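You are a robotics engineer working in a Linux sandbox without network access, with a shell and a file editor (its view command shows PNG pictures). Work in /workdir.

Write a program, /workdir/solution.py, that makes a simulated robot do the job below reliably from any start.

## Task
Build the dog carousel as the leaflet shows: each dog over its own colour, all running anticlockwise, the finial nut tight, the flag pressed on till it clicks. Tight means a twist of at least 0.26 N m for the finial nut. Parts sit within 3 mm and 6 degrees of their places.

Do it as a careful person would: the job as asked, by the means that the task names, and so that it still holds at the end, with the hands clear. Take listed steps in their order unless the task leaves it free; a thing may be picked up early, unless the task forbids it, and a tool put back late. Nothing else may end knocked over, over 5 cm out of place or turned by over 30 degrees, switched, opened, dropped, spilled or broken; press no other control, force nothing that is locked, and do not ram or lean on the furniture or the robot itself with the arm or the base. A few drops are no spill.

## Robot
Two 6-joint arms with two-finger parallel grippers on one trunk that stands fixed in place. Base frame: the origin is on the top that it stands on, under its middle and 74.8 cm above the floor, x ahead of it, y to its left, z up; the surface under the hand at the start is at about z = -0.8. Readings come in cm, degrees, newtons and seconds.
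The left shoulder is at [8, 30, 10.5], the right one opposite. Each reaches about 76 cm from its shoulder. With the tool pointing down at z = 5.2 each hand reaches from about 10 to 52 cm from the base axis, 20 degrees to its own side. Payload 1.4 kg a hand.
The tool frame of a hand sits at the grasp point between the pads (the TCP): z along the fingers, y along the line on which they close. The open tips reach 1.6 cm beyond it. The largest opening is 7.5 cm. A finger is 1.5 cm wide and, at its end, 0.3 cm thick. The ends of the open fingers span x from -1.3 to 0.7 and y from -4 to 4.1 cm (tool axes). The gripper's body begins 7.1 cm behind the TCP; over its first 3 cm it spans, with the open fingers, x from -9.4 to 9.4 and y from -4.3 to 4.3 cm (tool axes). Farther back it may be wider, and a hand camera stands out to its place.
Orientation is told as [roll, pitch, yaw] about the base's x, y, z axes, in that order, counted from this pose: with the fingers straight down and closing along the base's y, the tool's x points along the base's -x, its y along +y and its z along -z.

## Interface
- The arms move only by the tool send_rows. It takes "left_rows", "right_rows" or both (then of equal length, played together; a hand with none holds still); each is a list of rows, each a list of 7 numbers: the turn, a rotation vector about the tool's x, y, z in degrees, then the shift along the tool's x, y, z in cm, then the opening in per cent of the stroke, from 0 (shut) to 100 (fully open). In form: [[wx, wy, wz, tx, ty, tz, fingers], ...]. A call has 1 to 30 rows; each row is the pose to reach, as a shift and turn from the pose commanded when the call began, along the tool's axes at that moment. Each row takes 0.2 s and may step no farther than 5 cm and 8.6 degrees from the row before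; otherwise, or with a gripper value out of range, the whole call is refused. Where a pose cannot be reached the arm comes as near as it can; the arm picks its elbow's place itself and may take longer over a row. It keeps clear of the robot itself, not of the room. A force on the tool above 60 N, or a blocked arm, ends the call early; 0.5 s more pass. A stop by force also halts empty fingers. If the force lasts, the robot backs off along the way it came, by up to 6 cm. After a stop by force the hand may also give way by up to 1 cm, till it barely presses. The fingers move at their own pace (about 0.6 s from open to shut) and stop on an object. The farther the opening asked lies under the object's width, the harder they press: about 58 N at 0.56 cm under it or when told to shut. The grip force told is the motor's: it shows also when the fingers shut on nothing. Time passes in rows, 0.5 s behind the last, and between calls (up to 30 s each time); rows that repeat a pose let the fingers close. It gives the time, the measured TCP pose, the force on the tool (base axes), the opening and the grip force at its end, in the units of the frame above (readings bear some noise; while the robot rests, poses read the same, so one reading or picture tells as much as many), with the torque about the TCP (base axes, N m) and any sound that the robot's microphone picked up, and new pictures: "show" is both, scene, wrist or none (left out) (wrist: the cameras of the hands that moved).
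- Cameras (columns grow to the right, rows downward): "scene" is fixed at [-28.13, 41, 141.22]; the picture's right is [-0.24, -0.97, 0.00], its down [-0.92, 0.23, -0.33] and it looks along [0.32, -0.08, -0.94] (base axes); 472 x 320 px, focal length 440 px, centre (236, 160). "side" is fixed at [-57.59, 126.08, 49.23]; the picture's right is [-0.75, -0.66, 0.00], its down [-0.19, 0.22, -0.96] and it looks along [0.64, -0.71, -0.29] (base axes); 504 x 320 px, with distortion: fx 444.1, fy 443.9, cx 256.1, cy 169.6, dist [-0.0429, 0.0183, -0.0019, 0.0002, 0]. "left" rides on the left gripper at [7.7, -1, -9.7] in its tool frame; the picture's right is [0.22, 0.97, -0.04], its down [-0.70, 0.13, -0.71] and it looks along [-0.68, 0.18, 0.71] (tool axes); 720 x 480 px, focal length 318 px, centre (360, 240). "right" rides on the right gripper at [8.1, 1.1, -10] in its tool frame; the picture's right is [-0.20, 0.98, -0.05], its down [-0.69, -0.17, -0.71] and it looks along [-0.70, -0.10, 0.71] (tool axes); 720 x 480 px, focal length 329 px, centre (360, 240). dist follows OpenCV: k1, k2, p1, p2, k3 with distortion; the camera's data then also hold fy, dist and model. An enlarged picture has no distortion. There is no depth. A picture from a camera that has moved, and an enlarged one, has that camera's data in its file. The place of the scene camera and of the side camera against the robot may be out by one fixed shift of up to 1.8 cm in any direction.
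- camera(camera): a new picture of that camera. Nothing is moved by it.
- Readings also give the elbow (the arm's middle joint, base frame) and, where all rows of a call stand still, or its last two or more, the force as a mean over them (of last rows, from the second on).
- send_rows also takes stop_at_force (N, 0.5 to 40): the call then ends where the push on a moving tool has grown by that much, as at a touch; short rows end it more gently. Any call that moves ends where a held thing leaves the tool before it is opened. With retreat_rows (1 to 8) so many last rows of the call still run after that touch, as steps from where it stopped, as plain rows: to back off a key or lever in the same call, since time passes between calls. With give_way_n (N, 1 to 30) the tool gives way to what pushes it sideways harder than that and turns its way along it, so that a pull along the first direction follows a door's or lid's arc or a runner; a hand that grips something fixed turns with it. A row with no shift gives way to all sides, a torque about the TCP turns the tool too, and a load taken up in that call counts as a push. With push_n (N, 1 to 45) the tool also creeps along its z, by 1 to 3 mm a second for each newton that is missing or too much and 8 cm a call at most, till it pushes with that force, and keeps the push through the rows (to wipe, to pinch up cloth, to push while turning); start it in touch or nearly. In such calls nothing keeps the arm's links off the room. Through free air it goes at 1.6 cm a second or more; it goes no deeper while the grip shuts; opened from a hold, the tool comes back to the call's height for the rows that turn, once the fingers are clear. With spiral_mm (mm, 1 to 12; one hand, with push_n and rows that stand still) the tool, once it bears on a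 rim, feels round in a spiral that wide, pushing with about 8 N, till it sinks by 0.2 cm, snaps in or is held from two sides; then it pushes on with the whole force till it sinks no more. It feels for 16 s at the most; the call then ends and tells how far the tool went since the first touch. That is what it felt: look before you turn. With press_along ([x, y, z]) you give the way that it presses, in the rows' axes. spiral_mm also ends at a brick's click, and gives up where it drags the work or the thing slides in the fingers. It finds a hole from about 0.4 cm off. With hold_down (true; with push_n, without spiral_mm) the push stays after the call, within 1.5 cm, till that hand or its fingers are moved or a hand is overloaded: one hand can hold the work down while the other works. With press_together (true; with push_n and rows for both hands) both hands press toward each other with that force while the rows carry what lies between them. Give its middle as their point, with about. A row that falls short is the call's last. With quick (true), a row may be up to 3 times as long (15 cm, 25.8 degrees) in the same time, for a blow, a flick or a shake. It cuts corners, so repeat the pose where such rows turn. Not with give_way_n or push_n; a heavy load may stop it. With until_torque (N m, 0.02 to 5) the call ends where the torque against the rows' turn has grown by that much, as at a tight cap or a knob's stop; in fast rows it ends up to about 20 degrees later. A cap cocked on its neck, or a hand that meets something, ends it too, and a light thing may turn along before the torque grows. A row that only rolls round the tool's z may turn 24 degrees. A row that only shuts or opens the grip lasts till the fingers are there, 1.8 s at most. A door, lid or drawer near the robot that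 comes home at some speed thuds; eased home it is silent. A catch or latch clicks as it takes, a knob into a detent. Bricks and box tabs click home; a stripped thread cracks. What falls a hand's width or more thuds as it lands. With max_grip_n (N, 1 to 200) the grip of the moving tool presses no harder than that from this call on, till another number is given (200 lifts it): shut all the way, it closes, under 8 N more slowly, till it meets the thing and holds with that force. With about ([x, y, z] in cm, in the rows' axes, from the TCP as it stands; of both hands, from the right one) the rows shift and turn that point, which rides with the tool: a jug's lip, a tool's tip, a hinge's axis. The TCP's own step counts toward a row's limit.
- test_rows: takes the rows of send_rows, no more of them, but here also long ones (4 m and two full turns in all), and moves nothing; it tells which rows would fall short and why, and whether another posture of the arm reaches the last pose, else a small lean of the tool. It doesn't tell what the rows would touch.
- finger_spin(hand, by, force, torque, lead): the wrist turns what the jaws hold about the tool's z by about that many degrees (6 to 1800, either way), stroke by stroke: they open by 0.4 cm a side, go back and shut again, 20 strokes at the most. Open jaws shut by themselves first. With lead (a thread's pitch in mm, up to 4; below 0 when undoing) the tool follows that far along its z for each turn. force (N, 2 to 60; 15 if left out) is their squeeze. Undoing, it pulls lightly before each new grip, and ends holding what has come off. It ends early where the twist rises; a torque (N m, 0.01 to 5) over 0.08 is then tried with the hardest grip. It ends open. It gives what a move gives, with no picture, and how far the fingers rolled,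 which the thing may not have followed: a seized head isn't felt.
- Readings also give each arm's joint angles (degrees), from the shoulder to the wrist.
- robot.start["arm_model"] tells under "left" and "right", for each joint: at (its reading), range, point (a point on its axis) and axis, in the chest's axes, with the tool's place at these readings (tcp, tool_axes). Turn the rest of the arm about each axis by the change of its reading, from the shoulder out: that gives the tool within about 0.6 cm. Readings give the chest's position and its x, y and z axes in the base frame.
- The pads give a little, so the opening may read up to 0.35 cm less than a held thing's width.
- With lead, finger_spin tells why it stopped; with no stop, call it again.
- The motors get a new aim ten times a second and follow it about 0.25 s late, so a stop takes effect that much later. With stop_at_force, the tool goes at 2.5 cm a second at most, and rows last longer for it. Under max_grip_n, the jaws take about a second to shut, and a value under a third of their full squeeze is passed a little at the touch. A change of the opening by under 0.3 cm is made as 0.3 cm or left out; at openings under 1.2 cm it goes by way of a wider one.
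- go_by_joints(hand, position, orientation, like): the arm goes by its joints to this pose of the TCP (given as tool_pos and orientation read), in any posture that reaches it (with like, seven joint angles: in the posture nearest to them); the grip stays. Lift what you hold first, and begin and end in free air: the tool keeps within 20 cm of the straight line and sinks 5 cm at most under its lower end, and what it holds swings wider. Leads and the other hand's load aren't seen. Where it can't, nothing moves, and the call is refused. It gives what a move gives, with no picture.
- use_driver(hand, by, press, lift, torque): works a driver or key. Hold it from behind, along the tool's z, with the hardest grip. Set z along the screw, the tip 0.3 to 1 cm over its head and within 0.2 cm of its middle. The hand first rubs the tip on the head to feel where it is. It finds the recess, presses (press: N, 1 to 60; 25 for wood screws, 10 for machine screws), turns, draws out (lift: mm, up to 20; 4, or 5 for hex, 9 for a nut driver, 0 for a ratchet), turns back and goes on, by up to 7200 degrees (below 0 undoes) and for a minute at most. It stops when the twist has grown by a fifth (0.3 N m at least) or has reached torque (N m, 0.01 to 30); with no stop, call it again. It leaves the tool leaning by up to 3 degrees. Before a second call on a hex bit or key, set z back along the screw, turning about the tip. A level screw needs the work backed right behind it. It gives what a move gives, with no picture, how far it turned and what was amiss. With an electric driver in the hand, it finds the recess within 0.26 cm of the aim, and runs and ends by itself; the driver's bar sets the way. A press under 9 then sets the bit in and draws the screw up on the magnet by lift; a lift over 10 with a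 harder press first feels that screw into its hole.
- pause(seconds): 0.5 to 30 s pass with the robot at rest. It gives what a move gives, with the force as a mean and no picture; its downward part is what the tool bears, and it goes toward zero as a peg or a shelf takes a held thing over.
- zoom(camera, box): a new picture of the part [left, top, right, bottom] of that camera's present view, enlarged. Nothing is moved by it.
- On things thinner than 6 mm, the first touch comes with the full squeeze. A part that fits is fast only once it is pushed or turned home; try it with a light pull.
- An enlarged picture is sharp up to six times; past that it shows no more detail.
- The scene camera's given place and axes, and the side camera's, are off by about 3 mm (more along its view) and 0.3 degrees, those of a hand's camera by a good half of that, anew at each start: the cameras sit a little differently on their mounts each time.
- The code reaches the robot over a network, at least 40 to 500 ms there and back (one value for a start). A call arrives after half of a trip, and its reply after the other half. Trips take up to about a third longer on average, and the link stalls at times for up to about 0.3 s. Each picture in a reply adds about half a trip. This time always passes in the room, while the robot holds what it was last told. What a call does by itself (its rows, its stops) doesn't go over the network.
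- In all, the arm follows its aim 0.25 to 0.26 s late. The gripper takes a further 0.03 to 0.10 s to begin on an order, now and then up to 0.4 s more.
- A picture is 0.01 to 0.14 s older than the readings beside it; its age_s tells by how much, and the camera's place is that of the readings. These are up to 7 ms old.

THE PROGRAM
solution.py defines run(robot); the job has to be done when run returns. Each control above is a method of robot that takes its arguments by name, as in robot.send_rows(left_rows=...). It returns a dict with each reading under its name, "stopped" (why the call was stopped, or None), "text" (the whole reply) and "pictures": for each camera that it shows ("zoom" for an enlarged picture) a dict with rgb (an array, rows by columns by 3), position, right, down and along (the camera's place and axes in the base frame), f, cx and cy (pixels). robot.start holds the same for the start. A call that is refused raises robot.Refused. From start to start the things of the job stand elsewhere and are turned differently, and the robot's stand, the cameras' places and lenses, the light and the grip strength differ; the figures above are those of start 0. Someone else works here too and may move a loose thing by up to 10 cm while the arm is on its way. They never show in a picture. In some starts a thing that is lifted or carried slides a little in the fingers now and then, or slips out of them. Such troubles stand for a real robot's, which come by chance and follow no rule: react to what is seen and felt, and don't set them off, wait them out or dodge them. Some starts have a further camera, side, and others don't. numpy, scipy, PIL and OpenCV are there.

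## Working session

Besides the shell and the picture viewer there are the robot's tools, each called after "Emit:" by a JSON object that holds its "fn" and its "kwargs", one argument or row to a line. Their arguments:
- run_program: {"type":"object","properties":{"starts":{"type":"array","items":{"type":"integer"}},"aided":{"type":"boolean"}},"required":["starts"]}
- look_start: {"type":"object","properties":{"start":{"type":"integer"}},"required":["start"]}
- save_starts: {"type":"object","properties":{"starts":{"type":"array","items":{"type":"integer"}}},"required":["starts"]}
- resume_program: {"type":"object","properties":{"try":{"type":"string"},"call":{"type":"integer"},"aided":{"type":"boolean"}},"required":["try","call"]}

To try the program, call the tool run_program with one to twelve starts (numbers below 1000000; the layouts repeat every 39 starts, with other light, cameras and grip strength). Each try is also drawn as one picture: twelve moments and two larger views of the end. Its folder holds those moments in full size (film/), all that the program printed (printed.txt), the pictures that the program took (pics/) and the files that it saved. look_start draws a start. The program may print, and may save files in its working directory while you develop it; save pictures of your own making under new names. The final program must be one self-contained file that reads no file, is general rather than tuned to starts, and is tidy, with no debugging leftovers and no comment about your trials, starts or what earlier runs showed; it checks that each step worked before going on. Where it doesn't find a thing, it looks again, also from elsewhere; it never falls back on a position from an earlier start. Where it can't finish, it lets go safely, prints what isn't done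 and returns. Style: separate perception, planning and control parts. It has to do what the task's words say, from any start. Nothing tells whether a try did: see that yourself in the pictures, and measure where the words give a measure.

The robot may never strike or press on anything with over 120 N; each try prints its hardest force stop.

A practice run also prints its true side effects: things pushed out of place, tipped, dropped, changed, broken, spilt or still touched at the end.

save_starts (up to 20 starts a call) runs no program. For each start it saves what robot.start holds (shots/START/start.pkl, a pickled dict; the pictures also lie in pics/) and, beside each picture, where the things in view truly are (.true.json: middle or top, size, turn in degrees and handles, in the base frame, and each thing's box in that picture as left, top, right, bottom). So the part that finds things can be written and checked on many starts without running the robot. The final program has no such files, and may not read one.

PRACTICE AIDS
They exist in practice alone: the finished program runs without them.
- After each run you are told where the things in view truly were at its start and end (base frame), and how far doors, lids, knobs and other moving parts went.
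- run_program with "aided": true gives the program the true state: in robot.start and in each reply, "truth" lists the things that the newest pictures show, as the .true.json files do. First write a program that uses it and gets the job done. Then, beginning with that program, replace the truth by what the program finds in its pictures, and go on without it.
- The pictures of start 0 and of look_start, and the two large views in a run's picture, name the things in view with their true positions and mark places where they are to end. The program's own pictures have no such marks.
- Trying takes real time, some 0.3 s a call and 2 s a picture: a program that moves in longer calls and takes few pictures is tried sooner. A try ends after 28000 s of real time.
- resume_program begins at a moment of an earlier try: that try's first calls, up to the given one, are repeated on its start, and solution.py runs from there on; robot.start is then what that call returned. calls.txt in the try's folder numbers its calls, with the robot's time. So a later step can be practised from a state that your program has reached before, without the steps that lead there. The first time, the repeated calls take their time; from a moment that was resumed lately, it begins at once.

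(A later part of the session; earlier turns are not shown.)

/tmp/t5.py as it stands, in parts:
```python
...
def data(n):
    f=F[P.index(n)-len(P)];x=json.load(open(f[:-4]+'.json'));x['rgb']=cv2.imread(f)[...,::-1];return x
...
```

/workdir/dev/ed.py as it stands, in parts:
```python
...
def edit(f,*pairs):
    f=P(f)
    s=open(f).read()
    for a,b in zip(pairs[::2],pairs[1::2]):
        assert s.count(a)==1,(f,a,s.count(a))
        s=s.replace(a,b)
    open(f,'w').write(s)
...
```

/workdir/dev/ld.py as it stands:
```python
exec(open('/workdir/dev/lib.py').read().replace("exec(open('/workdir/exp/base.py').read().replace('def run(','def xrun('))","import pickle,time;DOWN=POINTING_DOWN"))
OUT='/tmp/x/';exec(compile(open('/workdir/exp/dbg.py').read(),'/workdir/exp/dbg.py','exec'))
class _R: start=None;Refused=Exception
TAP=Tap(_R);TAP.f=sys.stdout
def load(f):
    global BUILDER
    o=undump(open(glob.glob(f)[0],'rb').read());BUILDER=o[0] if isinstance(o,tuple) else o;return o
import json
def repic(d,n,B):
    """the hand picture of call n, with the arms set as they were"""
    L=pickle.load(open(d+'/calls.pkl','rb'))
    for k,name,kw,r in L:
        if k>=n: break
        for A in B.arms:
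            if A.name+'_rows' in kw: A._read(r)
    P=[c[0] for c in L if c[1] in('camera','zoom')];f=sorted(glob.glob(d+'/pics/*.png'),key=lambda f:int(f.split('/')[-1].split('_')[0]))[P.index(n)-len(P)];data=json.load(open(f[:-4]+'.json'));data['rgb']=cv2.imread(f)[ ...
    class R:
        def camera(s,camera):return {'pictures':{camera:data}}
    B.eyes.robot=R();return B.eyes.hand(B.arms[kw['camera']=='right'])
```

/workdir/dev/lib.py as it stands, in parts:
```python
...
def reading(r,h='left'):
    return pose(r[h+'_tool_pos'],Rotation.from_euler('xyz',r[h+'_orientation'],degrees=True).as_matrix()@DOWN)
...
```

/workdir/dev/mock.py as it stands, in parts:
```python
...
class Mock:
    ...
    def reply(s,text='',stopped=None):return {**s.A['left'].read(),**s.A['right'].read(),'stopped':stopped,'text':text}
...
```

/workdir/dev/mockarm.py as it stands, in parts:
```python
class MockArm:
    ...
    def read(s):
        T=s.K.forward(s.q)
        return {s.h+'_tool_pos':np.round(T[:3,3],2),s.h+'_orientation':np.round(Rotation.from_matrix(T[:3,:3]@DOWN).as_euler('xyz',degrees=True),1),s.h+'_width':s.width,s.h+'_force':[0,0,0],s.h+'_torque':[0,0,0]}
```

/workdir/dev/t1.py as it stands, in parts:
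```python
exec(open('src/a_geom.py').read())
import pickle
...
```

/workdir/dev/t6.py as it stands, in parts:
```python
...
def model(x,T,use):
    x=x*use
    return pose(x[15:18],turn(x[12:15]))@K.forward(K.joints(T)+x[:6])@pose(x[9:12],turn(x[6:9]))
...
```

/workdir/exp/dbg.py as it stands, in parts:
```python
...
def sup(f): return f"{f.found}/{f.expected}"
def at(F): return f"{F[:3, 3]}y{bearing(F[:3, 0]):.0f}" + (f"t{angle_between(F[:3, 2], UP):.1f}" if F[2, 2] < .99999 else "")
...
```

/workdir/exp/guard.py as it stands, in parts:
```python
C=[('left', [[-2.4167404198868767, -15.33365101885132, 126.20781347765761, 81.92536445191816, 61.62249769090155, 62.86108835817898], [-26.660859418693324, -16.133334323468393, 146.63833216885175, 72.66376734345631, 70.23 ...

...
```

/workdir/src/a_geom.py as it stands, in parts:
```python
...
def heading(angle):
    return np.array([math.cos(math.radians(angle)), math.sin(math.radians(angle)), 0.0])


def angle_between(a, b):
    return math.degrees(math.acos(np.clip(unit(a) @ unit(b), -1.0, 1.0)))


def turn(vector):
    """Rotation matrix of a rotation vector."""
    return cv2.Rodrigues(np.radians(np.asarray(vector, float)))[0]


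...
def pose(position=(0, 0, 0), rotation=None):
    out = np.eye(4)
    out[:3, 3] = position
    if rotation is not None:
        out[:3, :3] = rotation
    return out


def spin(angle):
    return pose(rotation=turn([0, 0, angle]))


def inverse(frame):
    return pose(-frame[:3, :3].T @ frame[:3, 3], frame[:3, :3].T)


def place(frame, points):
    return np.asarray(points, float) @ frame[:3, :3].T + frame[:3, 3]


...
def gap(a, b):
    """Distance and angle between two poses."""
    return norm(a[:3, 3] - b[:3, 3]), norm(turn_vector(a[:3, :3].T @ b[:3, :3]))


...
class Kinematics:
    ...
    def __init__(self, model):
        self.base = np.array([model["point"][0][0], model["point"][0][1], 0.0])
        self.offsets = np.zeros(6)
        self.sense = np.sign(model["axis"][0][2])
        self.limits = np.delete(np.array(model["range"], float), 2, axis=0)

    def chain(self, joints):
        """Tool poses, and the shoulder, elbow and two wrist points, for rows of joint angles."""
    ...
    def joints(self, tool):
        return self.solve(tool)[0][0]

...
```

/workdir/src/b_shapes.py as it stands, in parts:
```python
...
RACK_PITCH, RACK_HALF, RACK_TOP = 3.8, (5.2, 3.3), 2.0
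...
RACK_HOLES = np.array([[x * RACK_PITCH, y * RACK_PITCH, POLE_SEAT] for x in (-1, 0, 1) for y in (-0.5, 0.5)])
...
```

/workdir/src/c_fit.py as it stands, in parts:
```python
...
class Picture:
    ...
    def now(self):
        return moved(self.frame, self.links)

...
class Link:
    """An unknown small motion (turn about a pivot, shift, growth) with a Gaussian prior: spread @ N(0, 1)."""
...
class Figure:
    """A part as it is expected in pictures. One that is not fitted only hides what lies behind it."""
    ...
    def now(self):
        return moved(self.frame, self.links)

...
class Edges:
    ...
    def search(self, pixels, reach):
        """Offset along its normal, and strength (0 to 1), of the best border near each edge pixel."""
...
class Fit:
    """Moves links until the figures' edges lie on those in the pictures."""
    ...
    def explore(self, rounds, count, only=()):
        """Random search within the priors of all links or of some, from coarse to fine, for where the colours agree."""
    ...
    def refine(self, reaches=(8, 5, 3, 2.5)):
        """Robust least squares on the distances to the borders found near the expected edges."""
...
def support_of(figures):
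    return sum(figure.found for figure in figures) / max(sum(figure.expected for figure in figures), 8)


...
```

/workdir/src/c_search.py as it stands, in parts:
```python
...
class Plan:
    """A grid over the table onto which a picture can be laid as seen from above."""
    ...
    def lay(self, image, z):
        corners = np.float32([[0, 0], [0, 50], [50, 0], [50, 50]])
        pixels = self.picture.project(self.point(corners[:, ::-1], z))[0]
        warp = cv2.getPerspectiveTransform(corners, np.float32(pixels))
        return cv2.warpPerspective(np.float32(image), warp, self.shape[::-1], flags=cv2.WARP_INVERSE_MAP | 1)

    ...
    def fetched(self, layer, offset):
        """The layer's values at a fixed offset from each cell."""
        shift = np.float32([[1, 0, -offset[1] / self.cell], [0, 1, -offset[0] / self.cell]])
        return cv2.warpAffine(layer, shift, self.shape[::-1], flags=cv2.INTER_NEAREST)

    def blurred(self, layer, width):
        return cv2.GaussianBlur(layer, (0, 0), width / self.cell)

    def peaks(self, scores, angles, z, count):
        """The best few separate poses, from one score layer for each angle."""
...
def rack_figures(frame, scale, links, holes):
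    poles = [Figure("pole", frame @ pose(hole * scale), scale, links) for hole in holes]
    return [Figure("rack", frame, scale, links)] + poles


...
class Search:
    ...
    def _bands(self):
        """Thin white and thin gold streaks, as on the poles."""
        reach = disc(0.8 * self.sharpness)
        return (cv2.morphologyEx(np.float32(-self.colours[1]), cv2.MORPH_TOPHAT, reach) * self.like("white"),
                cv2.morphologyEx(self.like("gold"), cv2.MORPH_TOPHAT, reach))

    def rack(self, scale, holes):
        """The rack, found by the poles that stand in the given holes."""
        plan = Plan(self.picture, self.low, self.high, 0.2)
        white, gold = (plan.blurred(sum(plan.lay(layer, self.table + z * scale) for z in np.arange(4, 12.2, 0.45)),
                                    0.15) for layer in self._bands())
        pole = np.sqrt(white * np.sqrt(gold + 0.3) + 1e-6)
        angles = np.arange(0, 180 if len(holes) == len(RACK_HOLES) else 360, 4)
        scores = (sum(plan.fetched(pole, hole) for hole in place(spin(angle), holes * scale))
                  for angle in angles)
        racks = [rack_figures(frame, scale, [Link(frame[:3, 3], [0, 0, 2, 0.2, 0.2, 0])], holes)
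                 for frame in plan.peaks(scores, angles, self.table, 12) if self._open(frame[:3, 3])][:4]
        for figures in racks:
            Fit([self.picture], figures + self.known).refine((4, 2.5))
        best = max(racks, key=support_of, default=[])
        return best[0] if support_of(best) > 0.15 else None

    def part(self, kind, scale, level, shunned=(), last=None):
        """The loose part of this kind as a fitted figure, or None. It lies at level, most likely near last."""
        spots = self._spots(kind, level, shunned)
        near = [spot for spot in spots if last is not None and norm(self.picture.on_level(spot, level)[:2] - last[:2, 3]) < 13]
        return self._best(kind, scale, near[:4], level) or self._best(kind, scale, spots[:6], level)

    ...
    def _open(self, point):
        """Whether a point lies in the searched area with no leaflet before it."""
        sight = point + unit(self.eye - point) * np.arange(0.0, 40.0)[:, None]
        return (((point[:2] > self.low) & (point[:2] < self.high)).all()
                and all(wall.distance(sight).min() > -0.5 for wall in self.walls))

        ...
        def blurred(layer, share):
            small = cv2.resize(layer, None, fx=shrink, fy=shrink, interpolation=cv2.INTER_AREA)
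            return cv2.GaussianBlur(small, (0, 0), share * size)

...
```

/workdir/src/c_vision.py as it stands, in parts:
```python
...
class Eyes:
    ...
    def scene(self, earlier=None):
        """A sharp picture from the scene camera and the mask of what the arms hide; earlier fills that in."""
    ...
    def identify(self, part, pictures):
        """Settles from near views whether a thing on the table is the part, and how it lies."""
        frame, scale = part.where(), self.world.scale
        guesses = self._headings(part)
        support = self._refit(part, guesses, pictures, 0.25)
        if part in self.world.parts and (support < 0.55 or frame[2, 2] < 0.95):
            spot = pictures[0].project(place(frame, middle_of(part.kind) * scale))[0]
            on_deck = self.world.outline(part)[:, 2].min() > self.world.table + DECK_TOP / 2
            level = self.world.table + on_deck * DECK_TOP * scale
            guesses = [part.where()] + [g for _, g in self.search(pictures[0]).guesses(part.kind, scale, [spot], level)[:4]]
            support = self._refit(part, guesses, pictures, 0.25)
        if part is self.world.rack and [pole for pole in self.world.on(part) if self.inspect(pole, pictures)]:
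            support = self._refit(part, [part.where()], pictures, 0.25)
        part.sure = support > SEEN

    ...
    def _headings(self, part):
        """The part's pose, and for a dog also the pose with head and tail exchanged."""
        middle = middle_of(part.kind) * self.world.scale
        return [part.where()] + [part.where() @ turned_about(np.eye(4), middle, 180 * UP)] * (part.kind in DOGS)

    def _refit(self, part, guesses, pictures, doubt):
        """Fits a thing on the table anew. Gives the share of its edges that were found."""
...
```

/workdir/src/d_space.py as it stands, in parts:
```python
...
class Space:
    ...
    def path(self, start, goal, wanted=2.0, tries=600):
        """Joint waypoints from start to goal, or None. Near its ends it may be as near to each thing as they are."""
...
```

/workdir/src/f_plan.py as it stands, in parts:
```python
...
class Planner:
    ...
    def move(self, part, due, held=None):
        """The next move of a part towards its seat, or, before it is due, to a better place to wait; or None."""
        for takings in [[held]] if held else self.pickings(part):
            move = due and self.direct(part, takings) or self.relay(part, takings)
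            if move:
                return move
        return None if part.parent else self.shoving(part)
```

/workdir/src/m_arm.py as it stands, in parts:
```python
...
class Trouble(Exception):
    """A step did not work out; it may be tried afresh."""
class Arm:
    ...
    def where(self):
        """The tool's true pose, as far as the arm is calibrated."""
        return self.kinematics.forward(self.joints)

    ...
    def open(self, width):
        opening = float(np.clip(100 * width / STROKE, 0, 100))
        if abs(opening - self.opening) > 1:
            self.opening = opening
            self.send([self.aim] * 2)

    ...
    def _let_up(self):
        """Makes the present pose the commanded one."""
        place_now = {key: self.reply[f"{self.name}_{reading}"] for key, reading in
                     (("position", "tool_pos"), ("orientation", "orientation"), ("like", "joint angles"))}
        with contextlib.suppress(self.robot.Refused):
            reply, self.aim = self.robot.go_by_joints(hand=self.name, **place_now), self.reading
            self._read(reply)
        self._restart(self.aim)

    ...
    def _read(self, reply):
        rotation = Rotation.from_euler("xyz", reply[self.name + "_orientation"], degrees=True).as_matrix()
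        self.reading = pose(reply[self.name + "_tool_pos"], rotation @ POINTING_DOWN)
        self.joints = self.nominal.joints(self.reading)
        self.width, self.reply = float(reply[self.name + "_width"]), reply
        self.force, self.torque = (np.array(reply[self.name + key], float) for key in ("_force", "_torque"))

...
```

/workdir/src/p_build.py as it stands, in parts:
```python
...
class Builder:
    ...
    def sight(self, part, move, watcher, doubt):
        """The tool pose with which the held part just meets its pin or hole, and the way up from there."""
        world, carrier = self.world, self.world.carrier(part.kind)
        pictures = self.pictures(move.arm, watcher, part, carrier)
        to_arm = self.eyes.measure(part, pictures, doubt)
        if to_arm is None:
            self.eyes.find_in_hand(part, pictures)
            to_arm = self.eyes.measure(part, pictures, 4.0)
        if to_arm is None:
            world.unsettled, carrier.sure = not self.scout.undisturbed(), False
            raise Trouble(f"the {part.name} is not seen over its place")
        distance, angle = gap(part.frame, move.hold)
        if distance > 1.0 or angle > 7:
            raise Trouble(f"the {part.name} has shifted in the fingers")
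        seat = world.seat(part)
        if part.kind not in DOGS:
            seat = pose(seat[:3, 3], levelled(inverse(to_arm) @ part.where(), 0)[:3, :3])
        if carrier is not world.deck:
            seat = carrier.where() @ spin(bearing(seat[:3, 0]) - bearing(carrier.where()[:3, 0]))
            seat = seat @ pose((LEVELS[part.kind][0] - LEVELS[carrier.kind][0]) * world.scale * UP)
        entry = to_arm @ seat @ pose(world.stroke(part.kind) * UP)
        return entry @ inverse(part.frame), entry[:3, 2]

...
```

View /workdir/v/a.png

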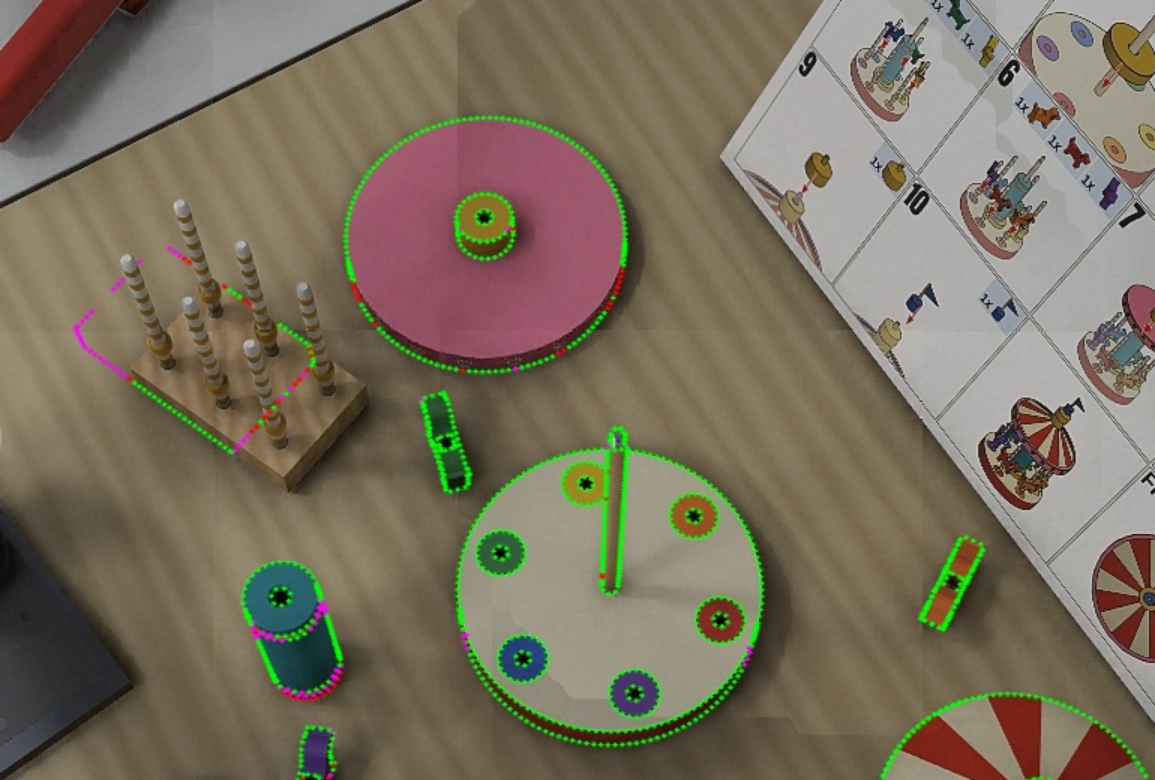

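```bash
cd /workdir && export OMP_NUM_THREADS=1 && cat >> dev/ld.py <<'E'
def rescene(d,ns,B):
    """the stitched scene view from the camera calls ns"""
    L=pickle.load(open(d+'/calls.pkl','rb'));P=[c[0] for c in L if c[1] in('camera','zoom')];F=sorted(glob.glob(d+'/pics/*.png'),key=lambda f:int(f.split('/')[-1].split('_')[0]));view=None
    if not isinstance(ns,list): ns=[c[0] for c in L if c[1]=='camera' and c[2]['camera']=='scene' and ns[0]<=c[0]<=ns[1]]
    for n in ns:
        for k,name,kw,r in L:
            if k>=n: break
            for A in B.arms:
                if A.name+'_rows' in kw: A._read(r)
        it=iter(F[P.index(n)-len(P):])
        def nx():
            f=next(it);data=json.load(open(f[:-4]+'.json'));data['rgb']=cv2.imread(f)[...,::-1];return data
        class R:
            def camera(s,camera):return {'pictures':{camera:nx()}}
            def zoom(s,camera,box):return {'pictures':{'zoom':nx()}}
        B.eyes.robot=R();view=B.eyes.scene(view)
    return view
E
sed -n '/def _bands/,/^$/p' src/c_search.py; sed -n '/^class Fit/,$p' src/c_fit.py; cat > /tmp/r.py <<'E'
exec(open('/workdir/dev/ld.py').read())
d='runs/043_start45';B=load(d+'/k0094*');W=B.world
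S=B.eyes.search(*rescene(d,(0,41),B));self=S;scale=W.scale;holes=RACK_HOLES
plan = Plan(self.picture, self.low, self.high, 0.2)
white, gold = (plan.blurred(sum(plan.lay(layer, self.table + z * scale) for z in np.arange(4, 12.2, 0.45)),0.15) for layer in self._bands())
pole = np.sqrt(white * np.sqrt(gold + 0.3) + 1e-6)
angles = np.arange(0, 180, 4)
scores = (sum(plan.fetched(pole, hole) for hole in place(spin(angle), holes * scale)) for angle in angles)
for frame in plan.peaks(scores, angles, self.table, 12):
    F=rack_figures(frame, scale, [Link(frame[:3, 3], [0, 0, 2, 0.2, 0.2, 0])], holes)
    v=[pole[tuple(((h[:2]-plan.low)/.2).round().astype(int))] for h in place(frame,holes*scale)]
    f=Fit([self.picture], F).refine((4, 2.5));a=support_of(F);f.explore(3,500).refine((4,2.5))
    print(at(frame),self._open(frame[:3,3]),np.round(v,1),f'{a:.2f} {support_of(F):.2f}',[sup(g) for g in F])
E
python3 /tmp/r.py
```

```text
    def _bands(self):
        """Thin white and thin gold streaks, as on the poles."""
        reach = disc(0.8 * self.sharpness)
        return (cv2.morphologyEx(np.float32(-self.colours[1]), cv2.MORPH_TOPHAT, reach) * self.like("white"),
                cv2.morphologyEx(self.like("gold"), cv2.MORPH_TOPHAT, reach))

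class Fit:
    """Moves links until the figures' edges lie on those in the pictures."""

    def __init__(self, pictures, figures):
        self.pictures, self.figures = pictures, figures
        self.links = list({id(k): k for item in pictures + figures for k in item.links}.values())
        self.cuts = np.cumsum([len(link.state) for link in self.links])
        self.information = np.zeros((self.cuts[-1],) * 2)

    def state(self):
        return np.concatenate([link.state for link in self.links])

    def set_state(self, state):
        for link, part in zip(self.links, np.split(state, self.cuts[:-1])):
            link.state = part.copy()

    def edges(self):
        return [e for e in (Edges(p, self.figures) for p in self.pictures) if len(e.owner) >= 4]

    def explore(self, rounds, count, only=()):
        """Random search within the priors of all links or of some, from coarse to fine, for where the colours agree."""
        random, root = np.random.default_rng(0), np.eye(self.cuts[-1])
        if only:
            chosen = np.concatenate([[link in only] * len(link.state) for link in self.links])
            root = np.diag(np.where(chosen, 1.5, 0.02))
            self.set_state(np.where(chosen, 0.0, self.state()))
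        for _ in range(rounds):
            state, views = self.state(), self.edges()
            steps = np.vstack([0 * state, random.normal(size=(count, len(state))) @ root.T])
            score, scatter = -0.002 * ((state + steps) ** 2).sum(1), 0.0
            for edges in views:
                pixels, _, slope = edges.linearised(self.links)
                pick = random.permutation(len(pixels))[:200]
                shifts = (slope[pick] @ steps.T).transpose(2, 0, 1)
                scatter = max(scatter, shifts.std())
                blur = float(np.clip(0.3 * shifts.std(), 1.5, max(0.25 * pixels.std(0).max(), 1.5)))
                score = score + edges.contrast((pick, pixels[pick] + shifts), blur) / len(views)
            best = steps[np.argsort(-score)[:30]]
            self.set_state(state + best[0])
            if scatter < 3.0:
                break
            away = best - best[0]
            root = np.linalg.cholesky(0.5 * away.T @ away / len(best) + 0.02 * root @ root.T)
        return self

    def refine(self, reaches=(8, 5, 3, 2.5)):
        """Robust least squares on the distances to the borders found near the expected edges."""
        for reach in reaches:
            views, start = self.edges(), self.state()
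            for figure in self.figures:
                figure.expected = figure.found = 0
            if not views:
                break
            rows, misses, weights, slack, noise = [], [], [], [], []
            for edges in views:
                pixels, depth, slope = edges.linearised(self.links)
                fine = np.hypot(1.0, 0.015 * edges.picture.f / depth)
                miss, strength = edges.search(pixels, reach * float(np.median(fine)))
                rows.append((edges.normal[:, :, None] * slope).sum(1))
                misses.append(miss)
                weights.append(strength)
                slack.append(fine)
                noise.append(0.35 * fine * max(1.0, math.sqrt(strength.sum() / 40)))
            rows, miss, strength, slack, noise = (np.concatenate(x) for x in (rows, misses, weights, slack, noise))
            step = 0 * start
            for width in np.geomspace(0.8 * reach, max(0.2 * reach, 0.6), 6):
                left = (miss - rows @ step) / slack
                weight = strength / (1 + (left / width) ** 2) ** 2 / noise ** 2
                self.information = rows.T @ (weight[:, None] * rows)
                step = np.linalg.solve(self.information + np.eye(len(start)), rows.T @ (weight * miss) - start)
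            self.set_state(start + step)
            agree = (np.abs(miss - rows @ step) < 1.3 * slack) & (strength > 0.2)
            owner = np.concatenate([edges.owner for edges in views])
            for index, figure in enumerate(self.figures):
                figure.expected, figure.found = int((owner == index).sum()), int(agree[owner == index].sum())
        return self


def support_of(figures):
    return sum(figure.found for figure in figures) / max(sum(figure.expected for figure in figures), 8)


def sliding(kind, frame, scale, angle, distance):
    """The freedom of a thing to slide and turn on the table."""
    pivot = place(frame, middle_of(kind) * scale)
    return Link(pivot, [0, 0, 0 if is_round(kind, frame) else angle, distance, distance, 0])
[22.85 28.54  0.4 ]y104 True [2.1 2.2 2.3 2.3 2.4 2.4] 0.66 0.67 ['84/89', '79/137', '78/134', '86/137', '83/137', '93/134', '98/135']
[21.85 32.14  0.4 ]y104 True [2.3 2.1 2.5 2.4 0.2 0.2] 0.43 0.43 ['41/87', '85/137', '81/136', '92/134', '89/135', '0/137', '0/139']
[23.85 24.94  0.4 ]y104 True [0.1 0.  2.1 2.4 2.2 2.3] 0.27 0.28 ['23/91', '2/134', '5/129', '51/132', '46/134', '65/137', '62/137']
[25.85 28.74  0.4 ]y16 True [2.2 1.8 1.8 1.9 0.1 0.1] 0.15 0.14 ['10/88', '24/137', '24/139', '25/128', '43/139', '1/137', '0/131']
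[24.85 32.54  0.4 ]y16 True [1.8 1.7 1.7 2.1 0.1 0.1] 0.15 0.16 ['19/88', '26/139', '39/138', '24/138', '41/140', '0/141', '0/137']
[19.25 27.74  0.4 ]y104 True [2.4 0.1 2.3 0.1 2.1 0.2] 0.20 0.20 ['5/89', '45/134', '0/133', '61/137', '3/138', '68/135', '0/139']
[20.85 24.74  0.4 ]y16 True [0.1 0.1 1.8 1.2 1.7 1.9] 0.16 0.14 ['17/94', '0/130', '0/134', '32/133', '22/138', '26/131', '27/136']
[ 36.65 -16.06   0.4 ]y68 True [0.3 0.2 0.8 2.8 0.8 1.6] 0.03 0.03 ['5/100', '2/124', '0/123', '3/124', '1/124', '12/125', '1/126']
[ 38.05 -12.46   0.4 ]y68 True [0.9 2.8 0.8 1.4 0.1 0.4] 0.02 0.03 ['7/96', '0/124', '0/124', '14/125', '1/126', '0/124', '0/122']
[48.65 -5.66  0.4 ]y104 False [0.9 1.4 0.3 0.3 1.8 1.5] 0.08 0.08 ['10/100', '22/106', '0/123', '13/110', '0/121', '20/116', '3/126']
[18.85 31.14  0.4 ]y144 True [1.8 2.1 1.5 0.1 0.2 0.3] 0.06 0.16 ['13/91', '40/137', '81/136', '15/136', '1/134', '0/140', '0/139']
[ 34.85 -13.46   0.4 ]y4 True [0.1 0.2 2.9 1.  1.1 0.9] 0.02 0.02 ['8/140', '0/116', '1/115', '1/123', '1/123', '8/118', '1/120']
```

```bash
cd /workdir && export OMP_NUM_THREADS=1 && sed -n '/def support(self/,/^$/p' src/c_fit.py && python3 - <<'E'
exec(open('/workdir/dev/ed.py').read())
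edit('c_search.py','''            Fit([self.picture], figures + self.known).refine((4, 2.5))
        best = max(racks, key=support_of, default=[])''','''            Fit([self.picture], figures + self.known).explore(3, 500).refine((4, 3, 2.5))
        best = max(racks, key=lambda figures: support_of(figures) + min(map(Figure.support, figures)), default=[])''')
edit('c_vision.py','''        guesses = self._headings(part)
        support = self._refit(part, guesses, pictures, 0.25)
''','''        guesses = self._headings(part)
        if part is self.world.rack:
            guesses += [frame @ pose(RACK_PITCH * scale * heading(angle)) for angle in range(0, 360, 90)]
        support = self._refit(part, guesses, pictures, 0.25)
''')
E
cat > /tmp/r.py <<'E'
exec(open('/workdir/dev/ld.py').read())
for d in sorted(glob.glob('runs/043_*')):
    B=load(sorted(glob.glob(d+'/k0*'))[0]);W=B.world;v=rescene(d,(0,45),B);o=[]
    for k in range(3):
        S=B.eyes.search(*v);S.low=S.low+.07*k;f=S.rack(W.scale*(.99+.01*k),RACK_HOLES);o.append(f and (round(gap(f.now(),W.rack.where())[0],1),round(f.support(),2)))
    print(d,o)
E
python3 /tmp/r.py 2>&1 | sed 's/np.float64//g'; n=$(grep -n -m1 "TROUBLE" runs/043_start49/log.txt | cut -d: -f1); sed -n "$((n-8)),\$p" runs/043_start49/log.txt | grep -v "register\|_refit\|inspect" | cut -c1-260 | head -70
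```

```text
    def support(self):
        """The share of its expected edges that the last fit found."""
        return self.found / max(self.expected, 8)

runs/043_start42 [(0.0, 0.81), (0.0, 0.72), (0.1, 0.64)]
runs/043_start43 [(0.1, 0.82), (0.1, 0.85), (0.0, 0.95)]
runs/043_start45 [(3.7, 0.87), (3.7, 0.94), (3.8, 0.92)]
runs/043_start46 [(0.1, 0.98), (0.1, 0.95), (0.0, 0.95)]
runs/043_start47 [(0.0, 0.97), (0.0, 0.93), (0.0, 0.91)]
runs/043_start48 [(0.0, 0.8), (0.0, 0.87), (0.0, 0.86)]
runs/043_start49 [(0.3, 0.5), (0.0, 0.84), (0.0, 0.92)]
runs/043_start51 [(0.0, 0.91), (0.0, 0.91), (0.0, 0.89)]
runs/043_start53 [(0.0, 0.93), (0.0, 0.95), (0.0, 0.88)]
runs/043_start77 [(0.1, 0.81), (0.0, 0.76), (0.1, 0.77)]
[1435 3768s c487]   audit red 1.4 orange 0.9 yellow -1.7 green 1.2 blue -0.3 purple 2.7
[1435 3768s c487] == ADVANCE flag 
[1435 3769s c488] plan flag [ 7.65 14.6   1.17]y91t90.0 right w1.5 lean14 q[75. 47. 67. 72. 74. 79.] drop0.0 c2.4 
[1451 3804s c490]   shut 1.41 56.3
[1452 3806s c490]   out [ 2.04  8.19 18.8 ] [0.27 1.5 ]
[1454 3818s c490]   > send_rows stopped in row 17 (right hand): the arm was blocked; the commanded pose is now the measured one
[1454 3818s c490] !! TROUBLE the right arm was stopped: stopped in row 17 (right hand): the arm was blocked; the commanded pose is now the measured one
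[1454 3818s c490] == ADVANCE flag held
[1454 3819s c490] plan flag [34.96 12.95 23.79]y141t35.7 right w1.5 lean14 q[76. 47. 66. 72. 74. 80.] drop0.0 c0.5 
[1455 3820s c490]   > send_rows right hand out of reach, approached as far as the arm can: row 2 (row 2: joint 3, 4 at its end (1 is at the shoulder); short by 0.8 cm and 4.0 degrees)
[1456 3822s c490] !! TROUBLE the right arm was stopped: out of reach
[1456 3822s c490] == ADVANCE flag held
[1456 3822s c491] plan flag [35.   12.85 23.79]y140t35.9 right w1.5 lean14 q[76. 47. 66. 72. 74. 80.] drop0.0 c1.2 
[1457 3824s c491]   > send_rows right hand out of reach, approached as far as the arm can: row 2 (row 2: joint 3, 4 at its end (1 is at the shoulder); short by 0.7 cm and 4.0 degrees)
[1458 3825s c491] !! TROUBLE the right arm was stopped: out of reach
[1458 3825s c491] == ADVANCE flag held
[1458 3826s c491] plan flag [34.93 12.98 23.49]y141t36.2 right w1.5 lean14 q[76. 47. 66. 72. 74. 80.] drop0.0 c1.8 
[1459 3827s c491]   > send_rows right hand out of reach, approached as far as the arm can: row 2 (row 2: joint 3, 4 at its end (1 is at the shoulder); short by 0.5 cm and 3.0 degrees)
[1460 3829s c491] !! TROUBLE the right arm was stopped: out of reach
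[1460 3829s c491] == ADVANCE flag held
[1460 3829s c491] plan flag [35.25 13.01 23.32]y140t36.2 right w1.5 lean14 q[76. 47. 66. 72. 74. 80.] drop0.0 c2.0 
[1461 3831s c491]   > send_rows right hand out of reach, approached as far as the arm can: row 2 (row 2: joint 3, 4 at its end (1 is at the shoulder); short by 1.0 cm and 4.0 degrees)
[1462 3832s c491] !! TROUBLE the right arm was stopped: out of reach
[1462 3832s c491] == ADVANCE flag held
[1462 3833s c492] plan flag [35.18 12.98 22.18]y140t38.1 right w1.5 lean14 q[76. 47. 66. 72. 74. 80.] drop0.0 c2.9 
[1463 3835s c492]   > send_rows right hand out of reach, approached as far as the arm can: row 2 (row 2: joint 3, 4 at its end (1 is at the shoulder); short by 0.4 cm and 3.0 degrees)
[1464 3836s c492] !! TROUBLE the right arm was stopped: out of reach
[1464 3836s c492] == ADVANCE flag held
[1464 3837s c492] plan flag [35.24 13.09 22.14]y141t37.9 right w1.5 lean14 q[76. 47. 66. 72. 74. 80.] drop0.0 c2.9 
[1465 3838s c492]   > send_rows right hand out of reach, approached as far as the arm can: row 2 (row 2: joint 3, 4 at its end (1 is at the shoulder); short by 0.8 cm and 4.0 degrees)
[1466 3840s c492] !! TROUBLE the right arm was stopped: out of reach
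[1466 3840s c492] == ADVANCE flag held
[1466 3840s c493] plan flag [35.13 12.89 22.44]y141t37.7 right w1.5 lean14 q[76. 47. 66. 72. 74. 80.] drop0.0 c3.5 
[1467 3842s c493]   > send_rows right hand out of reach, approached as far as the arm can: row 2 (row 2: joint 3, 4 at its end (1 is at the shoulder); short by 0.4 cm and 2.0 degrees)
[1468 3843s c493] !! TROUBLE the right arm was stopped: out of reach
[1468 3843s c493] == ADVANCE flag held
[1468 3844s c493] plan flag [35.44 12.93 22.4 ]y139t37.8 right w1.5 lean14 q[76. 47. 66. 72. 74. 80.] drop0.0 c4.1 
[1469 3846s c493]   > send_rows right hand out of reach, approached as far as the arm can: row 2 (row 2: joint 3, 4 at its end (1 is at the shoulder); short by 0.9 cm and 4.0 degrees)
[1470 3847s c493] !! TROUBLE the right arm was stopped: out of reach
[1470 3847s c493] == ADVANCE flag held
[1470 3848s c494] plan flag [35.45 13.   22.58]y139t37.3 right w1.5 lean14 q[76. 47. 66. 72. 74. 80.] drop0.0 c5.0 
[1471 3850s c494]   > send_rows right hand out of reach, approached as far as the arm can: row 2 (row 2: joint 3, 4 at its end (1 is at the shoulder); short by 0.6 cm and 4.0 degrees)
[1472 3851s c494] !! TROUBLE the right arm was stopped: out of reach
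[1472 3851s c494] == ADVANCE flag held
[1472 3858s c497] plan flag [35.5  12.69 22.62]y138t37.8 right w1.5 lean14 q[76. 47. 66. 72. 74. 80.] drop0.0 c2.2 RELAY [23.91 -1.69  1.17]y-82t90.0
[1478 3876s c497]   lower 4 calls, short 0.03 F[-2.1 -5.9 -0.3]
[1480 3879s c498] == ADVANCE flag 
[1487 3891s c501] plan flag [24.18 -1.77  1.17]y-82t90.0 left w1.5 lean26 q[ 82.  22. 113.  44. 117. -88.] drop0.0 c1.0 
[1504 3913s c502]   shut 1.39 56.0
[1508 3927s c503]   watcher (array([ 39., -30., 125.,  25.,  94.,   2.]), array([-11.09, -23.87,   1.03]))
[1510 3932s c505]   measure flag 0.56 n126 g1 p2 d[ 0.07  0.13  5.6   0.04  0.02 -0.12] deck 0/0[ 0.05  0.12 -0.01] pole 126/180 hand[-0.16  0.03 -0.09]
[1516 3943s c508]   measure flag 0.53 n125 g1 p2 d[ 0.18  0.53  2.76  0.03 -0.02 -0.01] deck 0/0[0.01 0.06 0.  ] pole 149/200 hand[-0.11  0.04 -0.07]
[1516 3943s c508] !! TROUBLE the flag has shifted in the fingers
[1516 3943s c508]   out [ 0. -0.  1.] [0.72 1.5 ]
[1517 3947s c508] !! TROUBLE the flag could not be mounted
[1517 3950s c511] plan flag [32.53  8.03 21.39]y36t1.3 left w1.5 lean26 q[ 83.  23. 111.  45. 116. -88.] drop0.0 c2.3 RELAY [19.95  5.55  1.17]y-22t90.0
[1530 3976s c511]   lower 10 calls, short 0.11 F[0.2 1.3 1.4]
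[1537 3986s c511] END
```

```bash
cd /workdir && export OMP_NUM_THREADS=1 && cat > /tmp/r.py <<'E'
exec(open('/workdir/dev/ld.py').read())
d='runs/043_start49';L=pickle.load(open(d+'/calls.pkl','rb'))
B=load(d+'/k1454*');A=B.arms[1];print(A.kinematics.offsets,A.sag,A.kinematics.limits.T)
prev=None
for k,name,kw,r in L:
    if 1451<=k<=1460 or 1472<=k<=1475:
        print(k,name,[(a,len(b)) for a,b in kw.items() if 'rows' in a],r.get('right_joint angles'),r.get('right_tool_pos'),r.get('right_force'),r.get('right_torque'),'L',r.get('left_tool_pos'))
        if k==1454:
            for row in kw['right_rows']:
                print('     ',A.nominal.joints(prev@pose(row[3:6],turn(row[:3]))).round(1))
        prev=reading(r,'right')
E
python3 /tmp/r.py
```

```text
[ 0.44 -0.29 -0.08 -2.29  2.2  -4.44] [0. 0. 0. 0. 0. 0.] [[-148.  -88.    2.  -88.    2. -118.]
 [ 173.  118.  175.   88.  178.  118.]]
1451 send_rows [('right_rows', 4)] [75.6, 47.6, 0.0, 66.1, 72.7, 74.2, 80.3] [8.3, 13.94, 1.96] [1.3, 2.9, -0.4] [-0.01, -0.02, -0.01] L [13.68, 70.81, 32.86]
1452 send_rows [('right_rows', 4)] [75.6, 47.4, 0.0, 59.7, 80.1, 74.2, 80.4] [8.3, 13.9, 5.0] [2.0, 5.5, -0.8] [0.05, -0.02, 0.0] L [13.68, 70.81, 32.86]
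1453 send_rows [('right_rows', 22)] [75.5, 50.0, 0.0, 15.8, 86.7, 73.7, 80.6] [10.38, 22.23, 23.05] [0.7, 3.0, -1.0] [0.01, 0.03, 0.03] L [13.68, 70.81, 32.86]
1454 send_rows [('right_rows', 17)] [51.0, 52.1, 0.0, 4.2, 87.5, 73.9, -4.4] [34.28, 11.7, 23.77] [1.0, 2.1, 3.5] [0.04, 0.0, -0.01] L [13.72, 70.8, 32.88]
      [74.9 50.3 16.  85.7 73.5 79. ]
      [73.9 48.  20.6 81.7 73.8 76. ]
      [72.  43.6 28.8 74.5 74.  70.2]
      [70.  38.9 37.6 66.8 74.2 63.8]
      [68.  34.2 46.3 59.2 74.5 57.5]
      [66.  29.6 54.9 51.6 74.7 51.3]
      [64.1 25.  63.4 44.2 74.9 45.1]
      [62.1 20.4 71.9 36.8 75.1 39. ]
      [60.2 15.9 80.2 29.5 75.3 32.9]
      [58.3 11.5 88.5 22.2 75.6 26.9]
      [56.4  7.  96.7 15.  75.8 20.9]
      [ 54.6   2.7 104.8   7.9  76.   15. ]
      [ 52.8  -1.7 112.8   0.9  76.2   9.1]
      [ 51.4  -4.9 118.8  -4.4  76.3   4.7]
      [ 50.6  -6.7 122.1  -7.2  76.4   2.3]
      [ 50.2  -7.7 123.9  -8.8  76.3   1. ]
      [ 50.3  -7.8 124.1  -9.   76.2   0.8]
1455 send_rows [('right_rows', 11)] [51.2, 52.2, 0.0, 3.9, 87.5, 74.9, -4.0] [34.36, 11.7, 23.76] [2.3, 1.0, 1.7] [0.02, 0.02, 0.04] L [13.72, 70.8, 32.87]
1456 go_by_joints [] [51.2, 52.2, 0.0, 3.8, 87.8, 74.9, -4.0] [34.31, 11.62, 23.76] [5.5, 5.0, 8.2] [0.07, -0.03, 0.04] L [13.72, 70.8, 32.87]
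1457 send_rows [('right_rows', 10)] [50.9, 52.5, 0.0, 3.9, 87.9, 73.5, -4.4] [34.22, 11.68, 23.59] [4.4, 6.3, 7.7] [-0.03, 0.0, -0.05] L [13.72, 70.8, 32.87]
1458 go_by_joints [] [50.9, 51.9, 0.0, 5.4, 87.1, 73.5, -4.4] [34.26, 11.74, 23.49] [2.8, 3.5, 5.0] [0.09, -0.05, -0.03] L [13.71, 70.8, 32.87]
1459 send_rows [('right_rows', 13)] [51.4, 52.9, 0.0, 3.8, 87.3, 75.7, -3.7] [34.57, 11.88, 23.24] [2.7, 2.1, 3.7] [0.05, 0.03, 0.1] L [13.72, 70.8, 32.87]
1460 go_by_joints [] [51.3, 52.8, 0.0, 3.9, 87.4, 75.6, -3.7] [34.56, 11.79, 23.29] [4.2, 4.3, 6.5] [0.01, -0.04, 0.0] L [13.72, 70.8, 32.87]
1472 go_by_joints [] [51.6, 53.5, 0.0, 3.4, 88.3, 78.3, -2.5] [34.79, 11.53, 22.59] [6.8, 6.5, 12.2] [0.05, -0.05, -0.01] L [13.72, 70.8, 32.87]
1473 send_rows [('right_rows', 27)] [70.4, 4.1, 0.0, 121.9, 49.8, 100.4, -113.4] [22.82, -3.48, 4.44] [-0.9, -1.4, 1.4] [-0.04, 0.04, 0.02] L [13.72, 70.8, 32.87]
1474 send_rows [('right_rows', 4)] [70.5, 7.0, 0.0, 125.4, 43.8, 100.3, -113.3] [22.77, -3.48, 1.72] [0.1, -0.2, 2.1] [-0.07, -0.05, 0.02] L [13.72, 70.8, 32.87]
1475 send_rows [('right_rows', 1)] [70.6, 7.3, 0.0, 125.7, 43.3, 100.3, -113.3] [22.73, -3.48, 1.48] [0.0, 0.3, 3.8] [-0.12, -0.01, 0.08] L [13.72, 70.8, 32.87]
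```

```bash
cd /workdir && export OMP_NUM_THREADS=1 && python3 - <<'E'
exec(open('/workdir/dev/ed.py').read())
edit('a_geom.py','''        self.limits = np.delete(np.array(model["range"], float), 2, axis=0)
''','''        self.limits = np.delete(np.array(model["range"], float), 2, axis=0)
        self.limits[2, 0] = self.FORE_BEND + 11  # an elbow that is stretched farther may flip over
''')
edit('m_arm.py','''        place_now = {key: self.reply[f"{self.name}_{reading}"] for key, reading in
                     (("position", "tool_pos"), ("orientation", "orientation"), ("like", "joint angles"))}
''','''        place_now = {"position": self.reply[self.name + "_tool_pos"], "like": np.insert(self.joints, 2, 0.0).tolist(),
                     "orientation": self.reply[self.name + "_orientation"]}
''')
edit('p_build.py','''        distance, angle = gap(part.frame, move.hold)
        if distance > 1.0 or angle > 7:
            raise Trouble(f"the {part.name} has shifted''','''        if gap(part.frame, move.hold)[0] > 1.0 or angle_between(part.frame[:3, 2], move.hold[:3, 2]) > 7:
            raise Trouble(f"the {part.name} has shifted''')
E
grep -n "limits" src/*.py | cut -c1-140; grep -h "TROUBLE\|  > \|plan pole" runs/043_start77/log.txt | grep -v "heard" | cut -c1-250 | sed 's/hand out of reach, approached as far as the arm can//;s/ [0-9]*s c[0-9]*//' | head -60
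```

```text
src/a_geom.py:121:        self.limits = np.delete(np.array(model["range"], float), 2, axis=0)
src/a_geom.py:122:        self.limits[2, 0] = self.FORE_BEND + 11  # an elbow that is stretched farther may flip over
src/a_geom.py:157:        """Joint angles for tool poses, and how far (degrees) they stay inside the joint limits."""
src/a_geom.py:181:        return np.minimum(joints - self.limits[:, 0], self.limits[:, 1] - joints).min(-1)
src/d_space.py:227:            route = np.clip(route, *self.kinematics.limits.T)
src/d_space.py:235:        limits = self.kinematics.limits
src/d_space.py:236:        return np.clip(joints + lift * np.array([0, -0.7, 0.0, 0.3, 0, 0]), limits[:, 0] + 3, limits[:, 1] - 3)
src/d_space.py:242:        low, high = np.maximum(low, self.kinematics.limits[:, 0]), np.minimum(high, self.kinematics.limits[:, 1])
src/m_arm.py:170:        return self.nominal.chain(np.clip(aims, *(self.nominal.limits + [0.3, -0.3]).T))[0]
[235] plan pole [16.91 37.73  0.89]y95t0.3 left w0.6 lean10 q[-39. -34. 131.  73.  95.  26.] drop0.0 c1.1 
[289] plan pole [17.11 34.26  0.89]y96 left w0.6 lean4 q[-27. -32. 134.  73.  92.  23.] drop0.0 c0.5 
[341] plan pole [17.44 30.77  0.88]y97 left w0.6 lean4 q[-10. -33. 135.  74.  92.  27.] drop0.0 c0.4 
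[388] plan pole [13.03 37.42  0.93]y97t0.6 left w0.6 lean4 q[-56. -36. 136.  76.  93.  26.] drop0.0 c0.9 
[432] plan pole [13.34 33.88  0.95]y96t0.9 left w0.6 lean8 q[-46. -28. 138.  77.  88.  20.] drop0.0 c3.4 
[435]   > send_rows left : row 14 (row 14: the arm would meet the robot's body; short by 0.4 cm and 2.0 degrees)
[436] !! TROUBLE the left arm was stopped: out of reach
[437] plan pole [13.34 33.88  0.95]y96t0.9 left w0.6 lean4 q[-35. -40. 137.  78.  91.  15.] drop0.0 c4.1 
[438]   > send_rows left : row 16 (row 16: the arm would meet the robot's body; short by 0.5 cm and 1.0 degrees)
[439] !! TROUBLE the left arm was stopped: out of reach
[440] plan pole [13.34 33.88  0.95]y96t0.9 left w0.6 lean14 q[-40. -20. 136.  78.  88.  10.] drop0.0 c5.2 
[446] !! TROUBLE the pole is not where it was
[451] plan pole [13.32 33.88  0.92]y96t0.6 left w0.6 lean20 q[-59. -17. 139.  76.  83.  21.] drop0.0 c6.3 
[456]   > send_rows left : row 1 (row 1: the arm would meet the robot's body; short by 0.5 cm and 1.0 degrees)
[457] !! TROUBLE the left arm was stopped
[458] plan pole [13.28 33.82  0.94]y96t0.7 left w0.6 lean26 q[-42.  -7. 135.  77.  87.   8.] drop0.0 c6.7 
[472]   > send_rows left : row 4 (row 4: the arm would meet the robot's body; short by 0.7 cm and 0.0 degrees)
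[473] !! TROUBLE the left arm was stopped
[474]   > send_rows left : row 1 (row 1: the arm would meet the robot's body; short by 0.9 cm and 0.0 degrees)
[475] !! TROUBLE the left arm was stopped: out of reach
[475] plan pole [13.16 33.87  3.83]y96t0.9 left w0.6 lean26 q[-42.  -7. 134.  77.  87.   8.] drop0.0 c0.8 
[517] plan pole [13.62 30.37  0.94]y96t0.8 None
[517] !! TROUBLE the hands have no way to handle the pole
[522] plan pole [13.61 30.28  0.9 ]y96t0.4 None
[522] !! TROUBLE the hands have no way to handle the pole
[525] plan pole [13.73 30.32  0.91]y96t1.4 left w0.6 lean27 q[-13.  -6. 135.  77.  87.   8.] drop0.0 c6.5 
[536]   > send_rows left : row 3 (row 3: the arm would meet the robot's body; short by 1.0 cm and 0.0 degrees)
[537] !! TROUBLE the left arm was stopped
[538]   > send_rows left : row 1 (row 1: the arm would meet the robot's body; short by 0.9 cm and 0.0 degrees)
[539] !! TROUBLE the left arm was stopped: out of reach
[539] plan pole [13.55 30.46  2.46]y96t0.5 left w0.6 lean27 q[-14.  -8. 135.  78.  87.   7.] drop0.0 c1.7 
[1081]   > send_rows right : row 3 (row 3: the arm would meet the robot's body; short by 1.2 cm and 0.0 degrees)
[1082] !! TROUBLE the right arm was stopped
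[1083]   > send_rows right : row 1 (row 1: the arm would meet the robot's body; short by 0.6 cm and 0.0 degrees)
[1084] !! TROUBLE the right arm was stopped: out of reach
```

```bash
cd /workdir && export OMP_NUM_THREADS=1 && cat > /tmp/r.py <<'E'
exec(open('/workdir/dev/ld.py').read())
B=load('runs/043_start77/k0235*')
for d in sorted(glob.glob('runs/0[234]*')):
    if not os.path.exists(d+'/log.txt') or not os.path.exists(d+'/calls.pkl') or "robot's body" not in open(d+'/log.txt').read(): continue
    last=-9
    for k,name,kw,r in pickle.load(open(d+'/calls.pkl','rb')):
        if "robot's body" in r['text']:
            if k>last+2:
                A=B.arms['right_rows' in kw];T=reading(r,A.name);q=A.nominal.joints(T);P=A.nominal.chain(q)[1][0];F=inverse(pose(A.nominal.base)@spin(A.nominal.sense*q[0]))
                print(d[5:],k,A.name[0],q.round(),'w',r[A.name+'_width'],'tcp',(T[:3,3]-A.nominal.base).round(1),'in plane',place(F,T[:3,3]).round(1),'wrist',place(F,P[3])[[0,2]].round(1),'back',place(F@T,[-9,0,-6]).round(1))
            last=k
E
python3 /tmp/r.py | sed 's/  */ /g;s/_start/_/;s/\. / /g'
```

```text
032_13 1576 l [-30 -27 149 67 114 105.] w 4.52 tcp [8.4 8.2 2 ] in plane [11.4 2.9 2 ] wrist [12.9 18.9] back [10.5 8.4 11.3]
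032_13 1586 l [-39 -26 147 68 107 110.] w 4.52 tcp [8.8 8.5 2.3] in plane [12.2 1 2.3] wrist [13.3 19.5] back [10.4 7.3 11 ]
032_13 1595 l [-67 -33 147 67 65 -99.] w 4.52 tcp [ 7.8 10.1 3.6] in plane [12.4 -3.1 3.6] wrist [12.3 20.6] back [11.3 -8.6 12.9]
032_13 1608 l [-30 -27 149 66 114 105.] w 4.52 tcp [8.6 8.3 1.8] in plane [11.6 2.9 1.8] wrist [12.9 18.7] back [10.6 8.4 11.1]
032_13 1619 l [-66 -33 148 66 65 -98.] w 4.52 tcp [ 8 10.2 3.2] in plane [12.5 -3.2 3.2] wrist [12.3 20.2] back [11.5 -8.7 12.5]
032_13 1634 l [-30 -27 149 65 114 104.] w 4.52 tcp [8.6 8.4 1.7] in plane [11.6 2.9 1.7] wrist [12.9 18.6] back [10.7 8.4 10.9]
032_13 1648 l [-39 -26 148 67 107 110.] w 4.52 tcp [8.9 8.6 2 ] in plane [12.3 1 2 ] wrist [13.3 19.1] back [10.4 7.3 10.6]
036_29 138 l [-12 -7 136 66 98 -22.] w 6.32 tcp [10.7 6.1 4.2] in plane [11.7 3.8 4.2] wrist [19.7 18.9] back [21.2 -0.3 7.5]
036_29 144 l [-18 -21 139 65 93 -29.] w 6.32 tcp [10.2 6.5 5.2] in plane [11.7 3.1 5.2] wrist [16.5 21.4] back [19.9 -1.6 10.5]
036_29 151 l [-18 -21 140 64 93 -29.] w 6.32 tcp [10.2 6.6 4.8] in plane [11.8 3.1 4.8] wrist [16.5 21 ] back [19.9 -1.6 10.1]
036_29 158 l [-18 -21 139 65 93 -29.] w 6.32 tcp [10.3 6.6 5.3] in plane [11.8 3.1 5.3] wrist [16.5 21.5] back [20 -1.6 10.6]
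036_33 779 l [ 92 -23 144 57 87 -53.] w 2.79 tcp [ 2.1 -14.2 3.2] in plane [14.1 2.6 3.2] wrist [16 20.1] back [19.2 -4.2 9.8]
036_33 786 l [ 86 -29 144 60 82 -58.] w 2.79 tcp [ 2.4 -13.7 4.2] in plane [13.8 1.4 4.2] wrist [14.6 21.4] back [17.9 -5.4 11.6]
036_33 793 l [ 85 -29 144 60 82 -59.] w 2.79 tcp [ 2.4 -13.6 4 ] in plane [13.8 1.4 4 ] wrist [14.6 21.2] back [17.8 -5.4 11.4]
043_77 435 l [-46 -28 128 85 88 18.] w 2.36 tcp [ 7.3 4.8 12.1] in plane [ 8.6 -1.8 12.1] wrist [14.3 28.2] back [17.6 1.2 17.2]
043_77 438 l [-35 -38 126 87 91 16.] w 2.36 tcp [ 7 3.9 13.7] in plane [ 7.9 -0.8 13.7] wrist [10.6 30.6] back [16 1.5 20.5]
043_77 456 l [-60 -18 128 87 84 20.] w 2.36 tcp [ 7 5.4 11.4] in plane [ 8.2 -3.3 11.4] wrist [16.9 25.8] back [17.9 0.4 14.3]
043_77 472 l [-42 -9 130 85 87 8.] w 0.56 tcp [6.8 4.1 9.4] in plane [ 7.8 -1.4 9.4] wrist [18.8 22.6] back [18.4 0.1 11 ]
043_77 536 l [-14 -9 133 81 87 7.] w 0.54 tcp [7.3 0.4 8 ] in plane [ 7.2 -1.3 8 ] wrist [18.4 21.1] back [17.9 0 9.5]
043_77 1081 r [ 28 4 137 68 77 26.] w 2.48 tcp [5.4 9.2 3.3] in plane [9.1 5.6 3.3] wrist [20.2 15.2] back [18.6 0.5 3.7]
```

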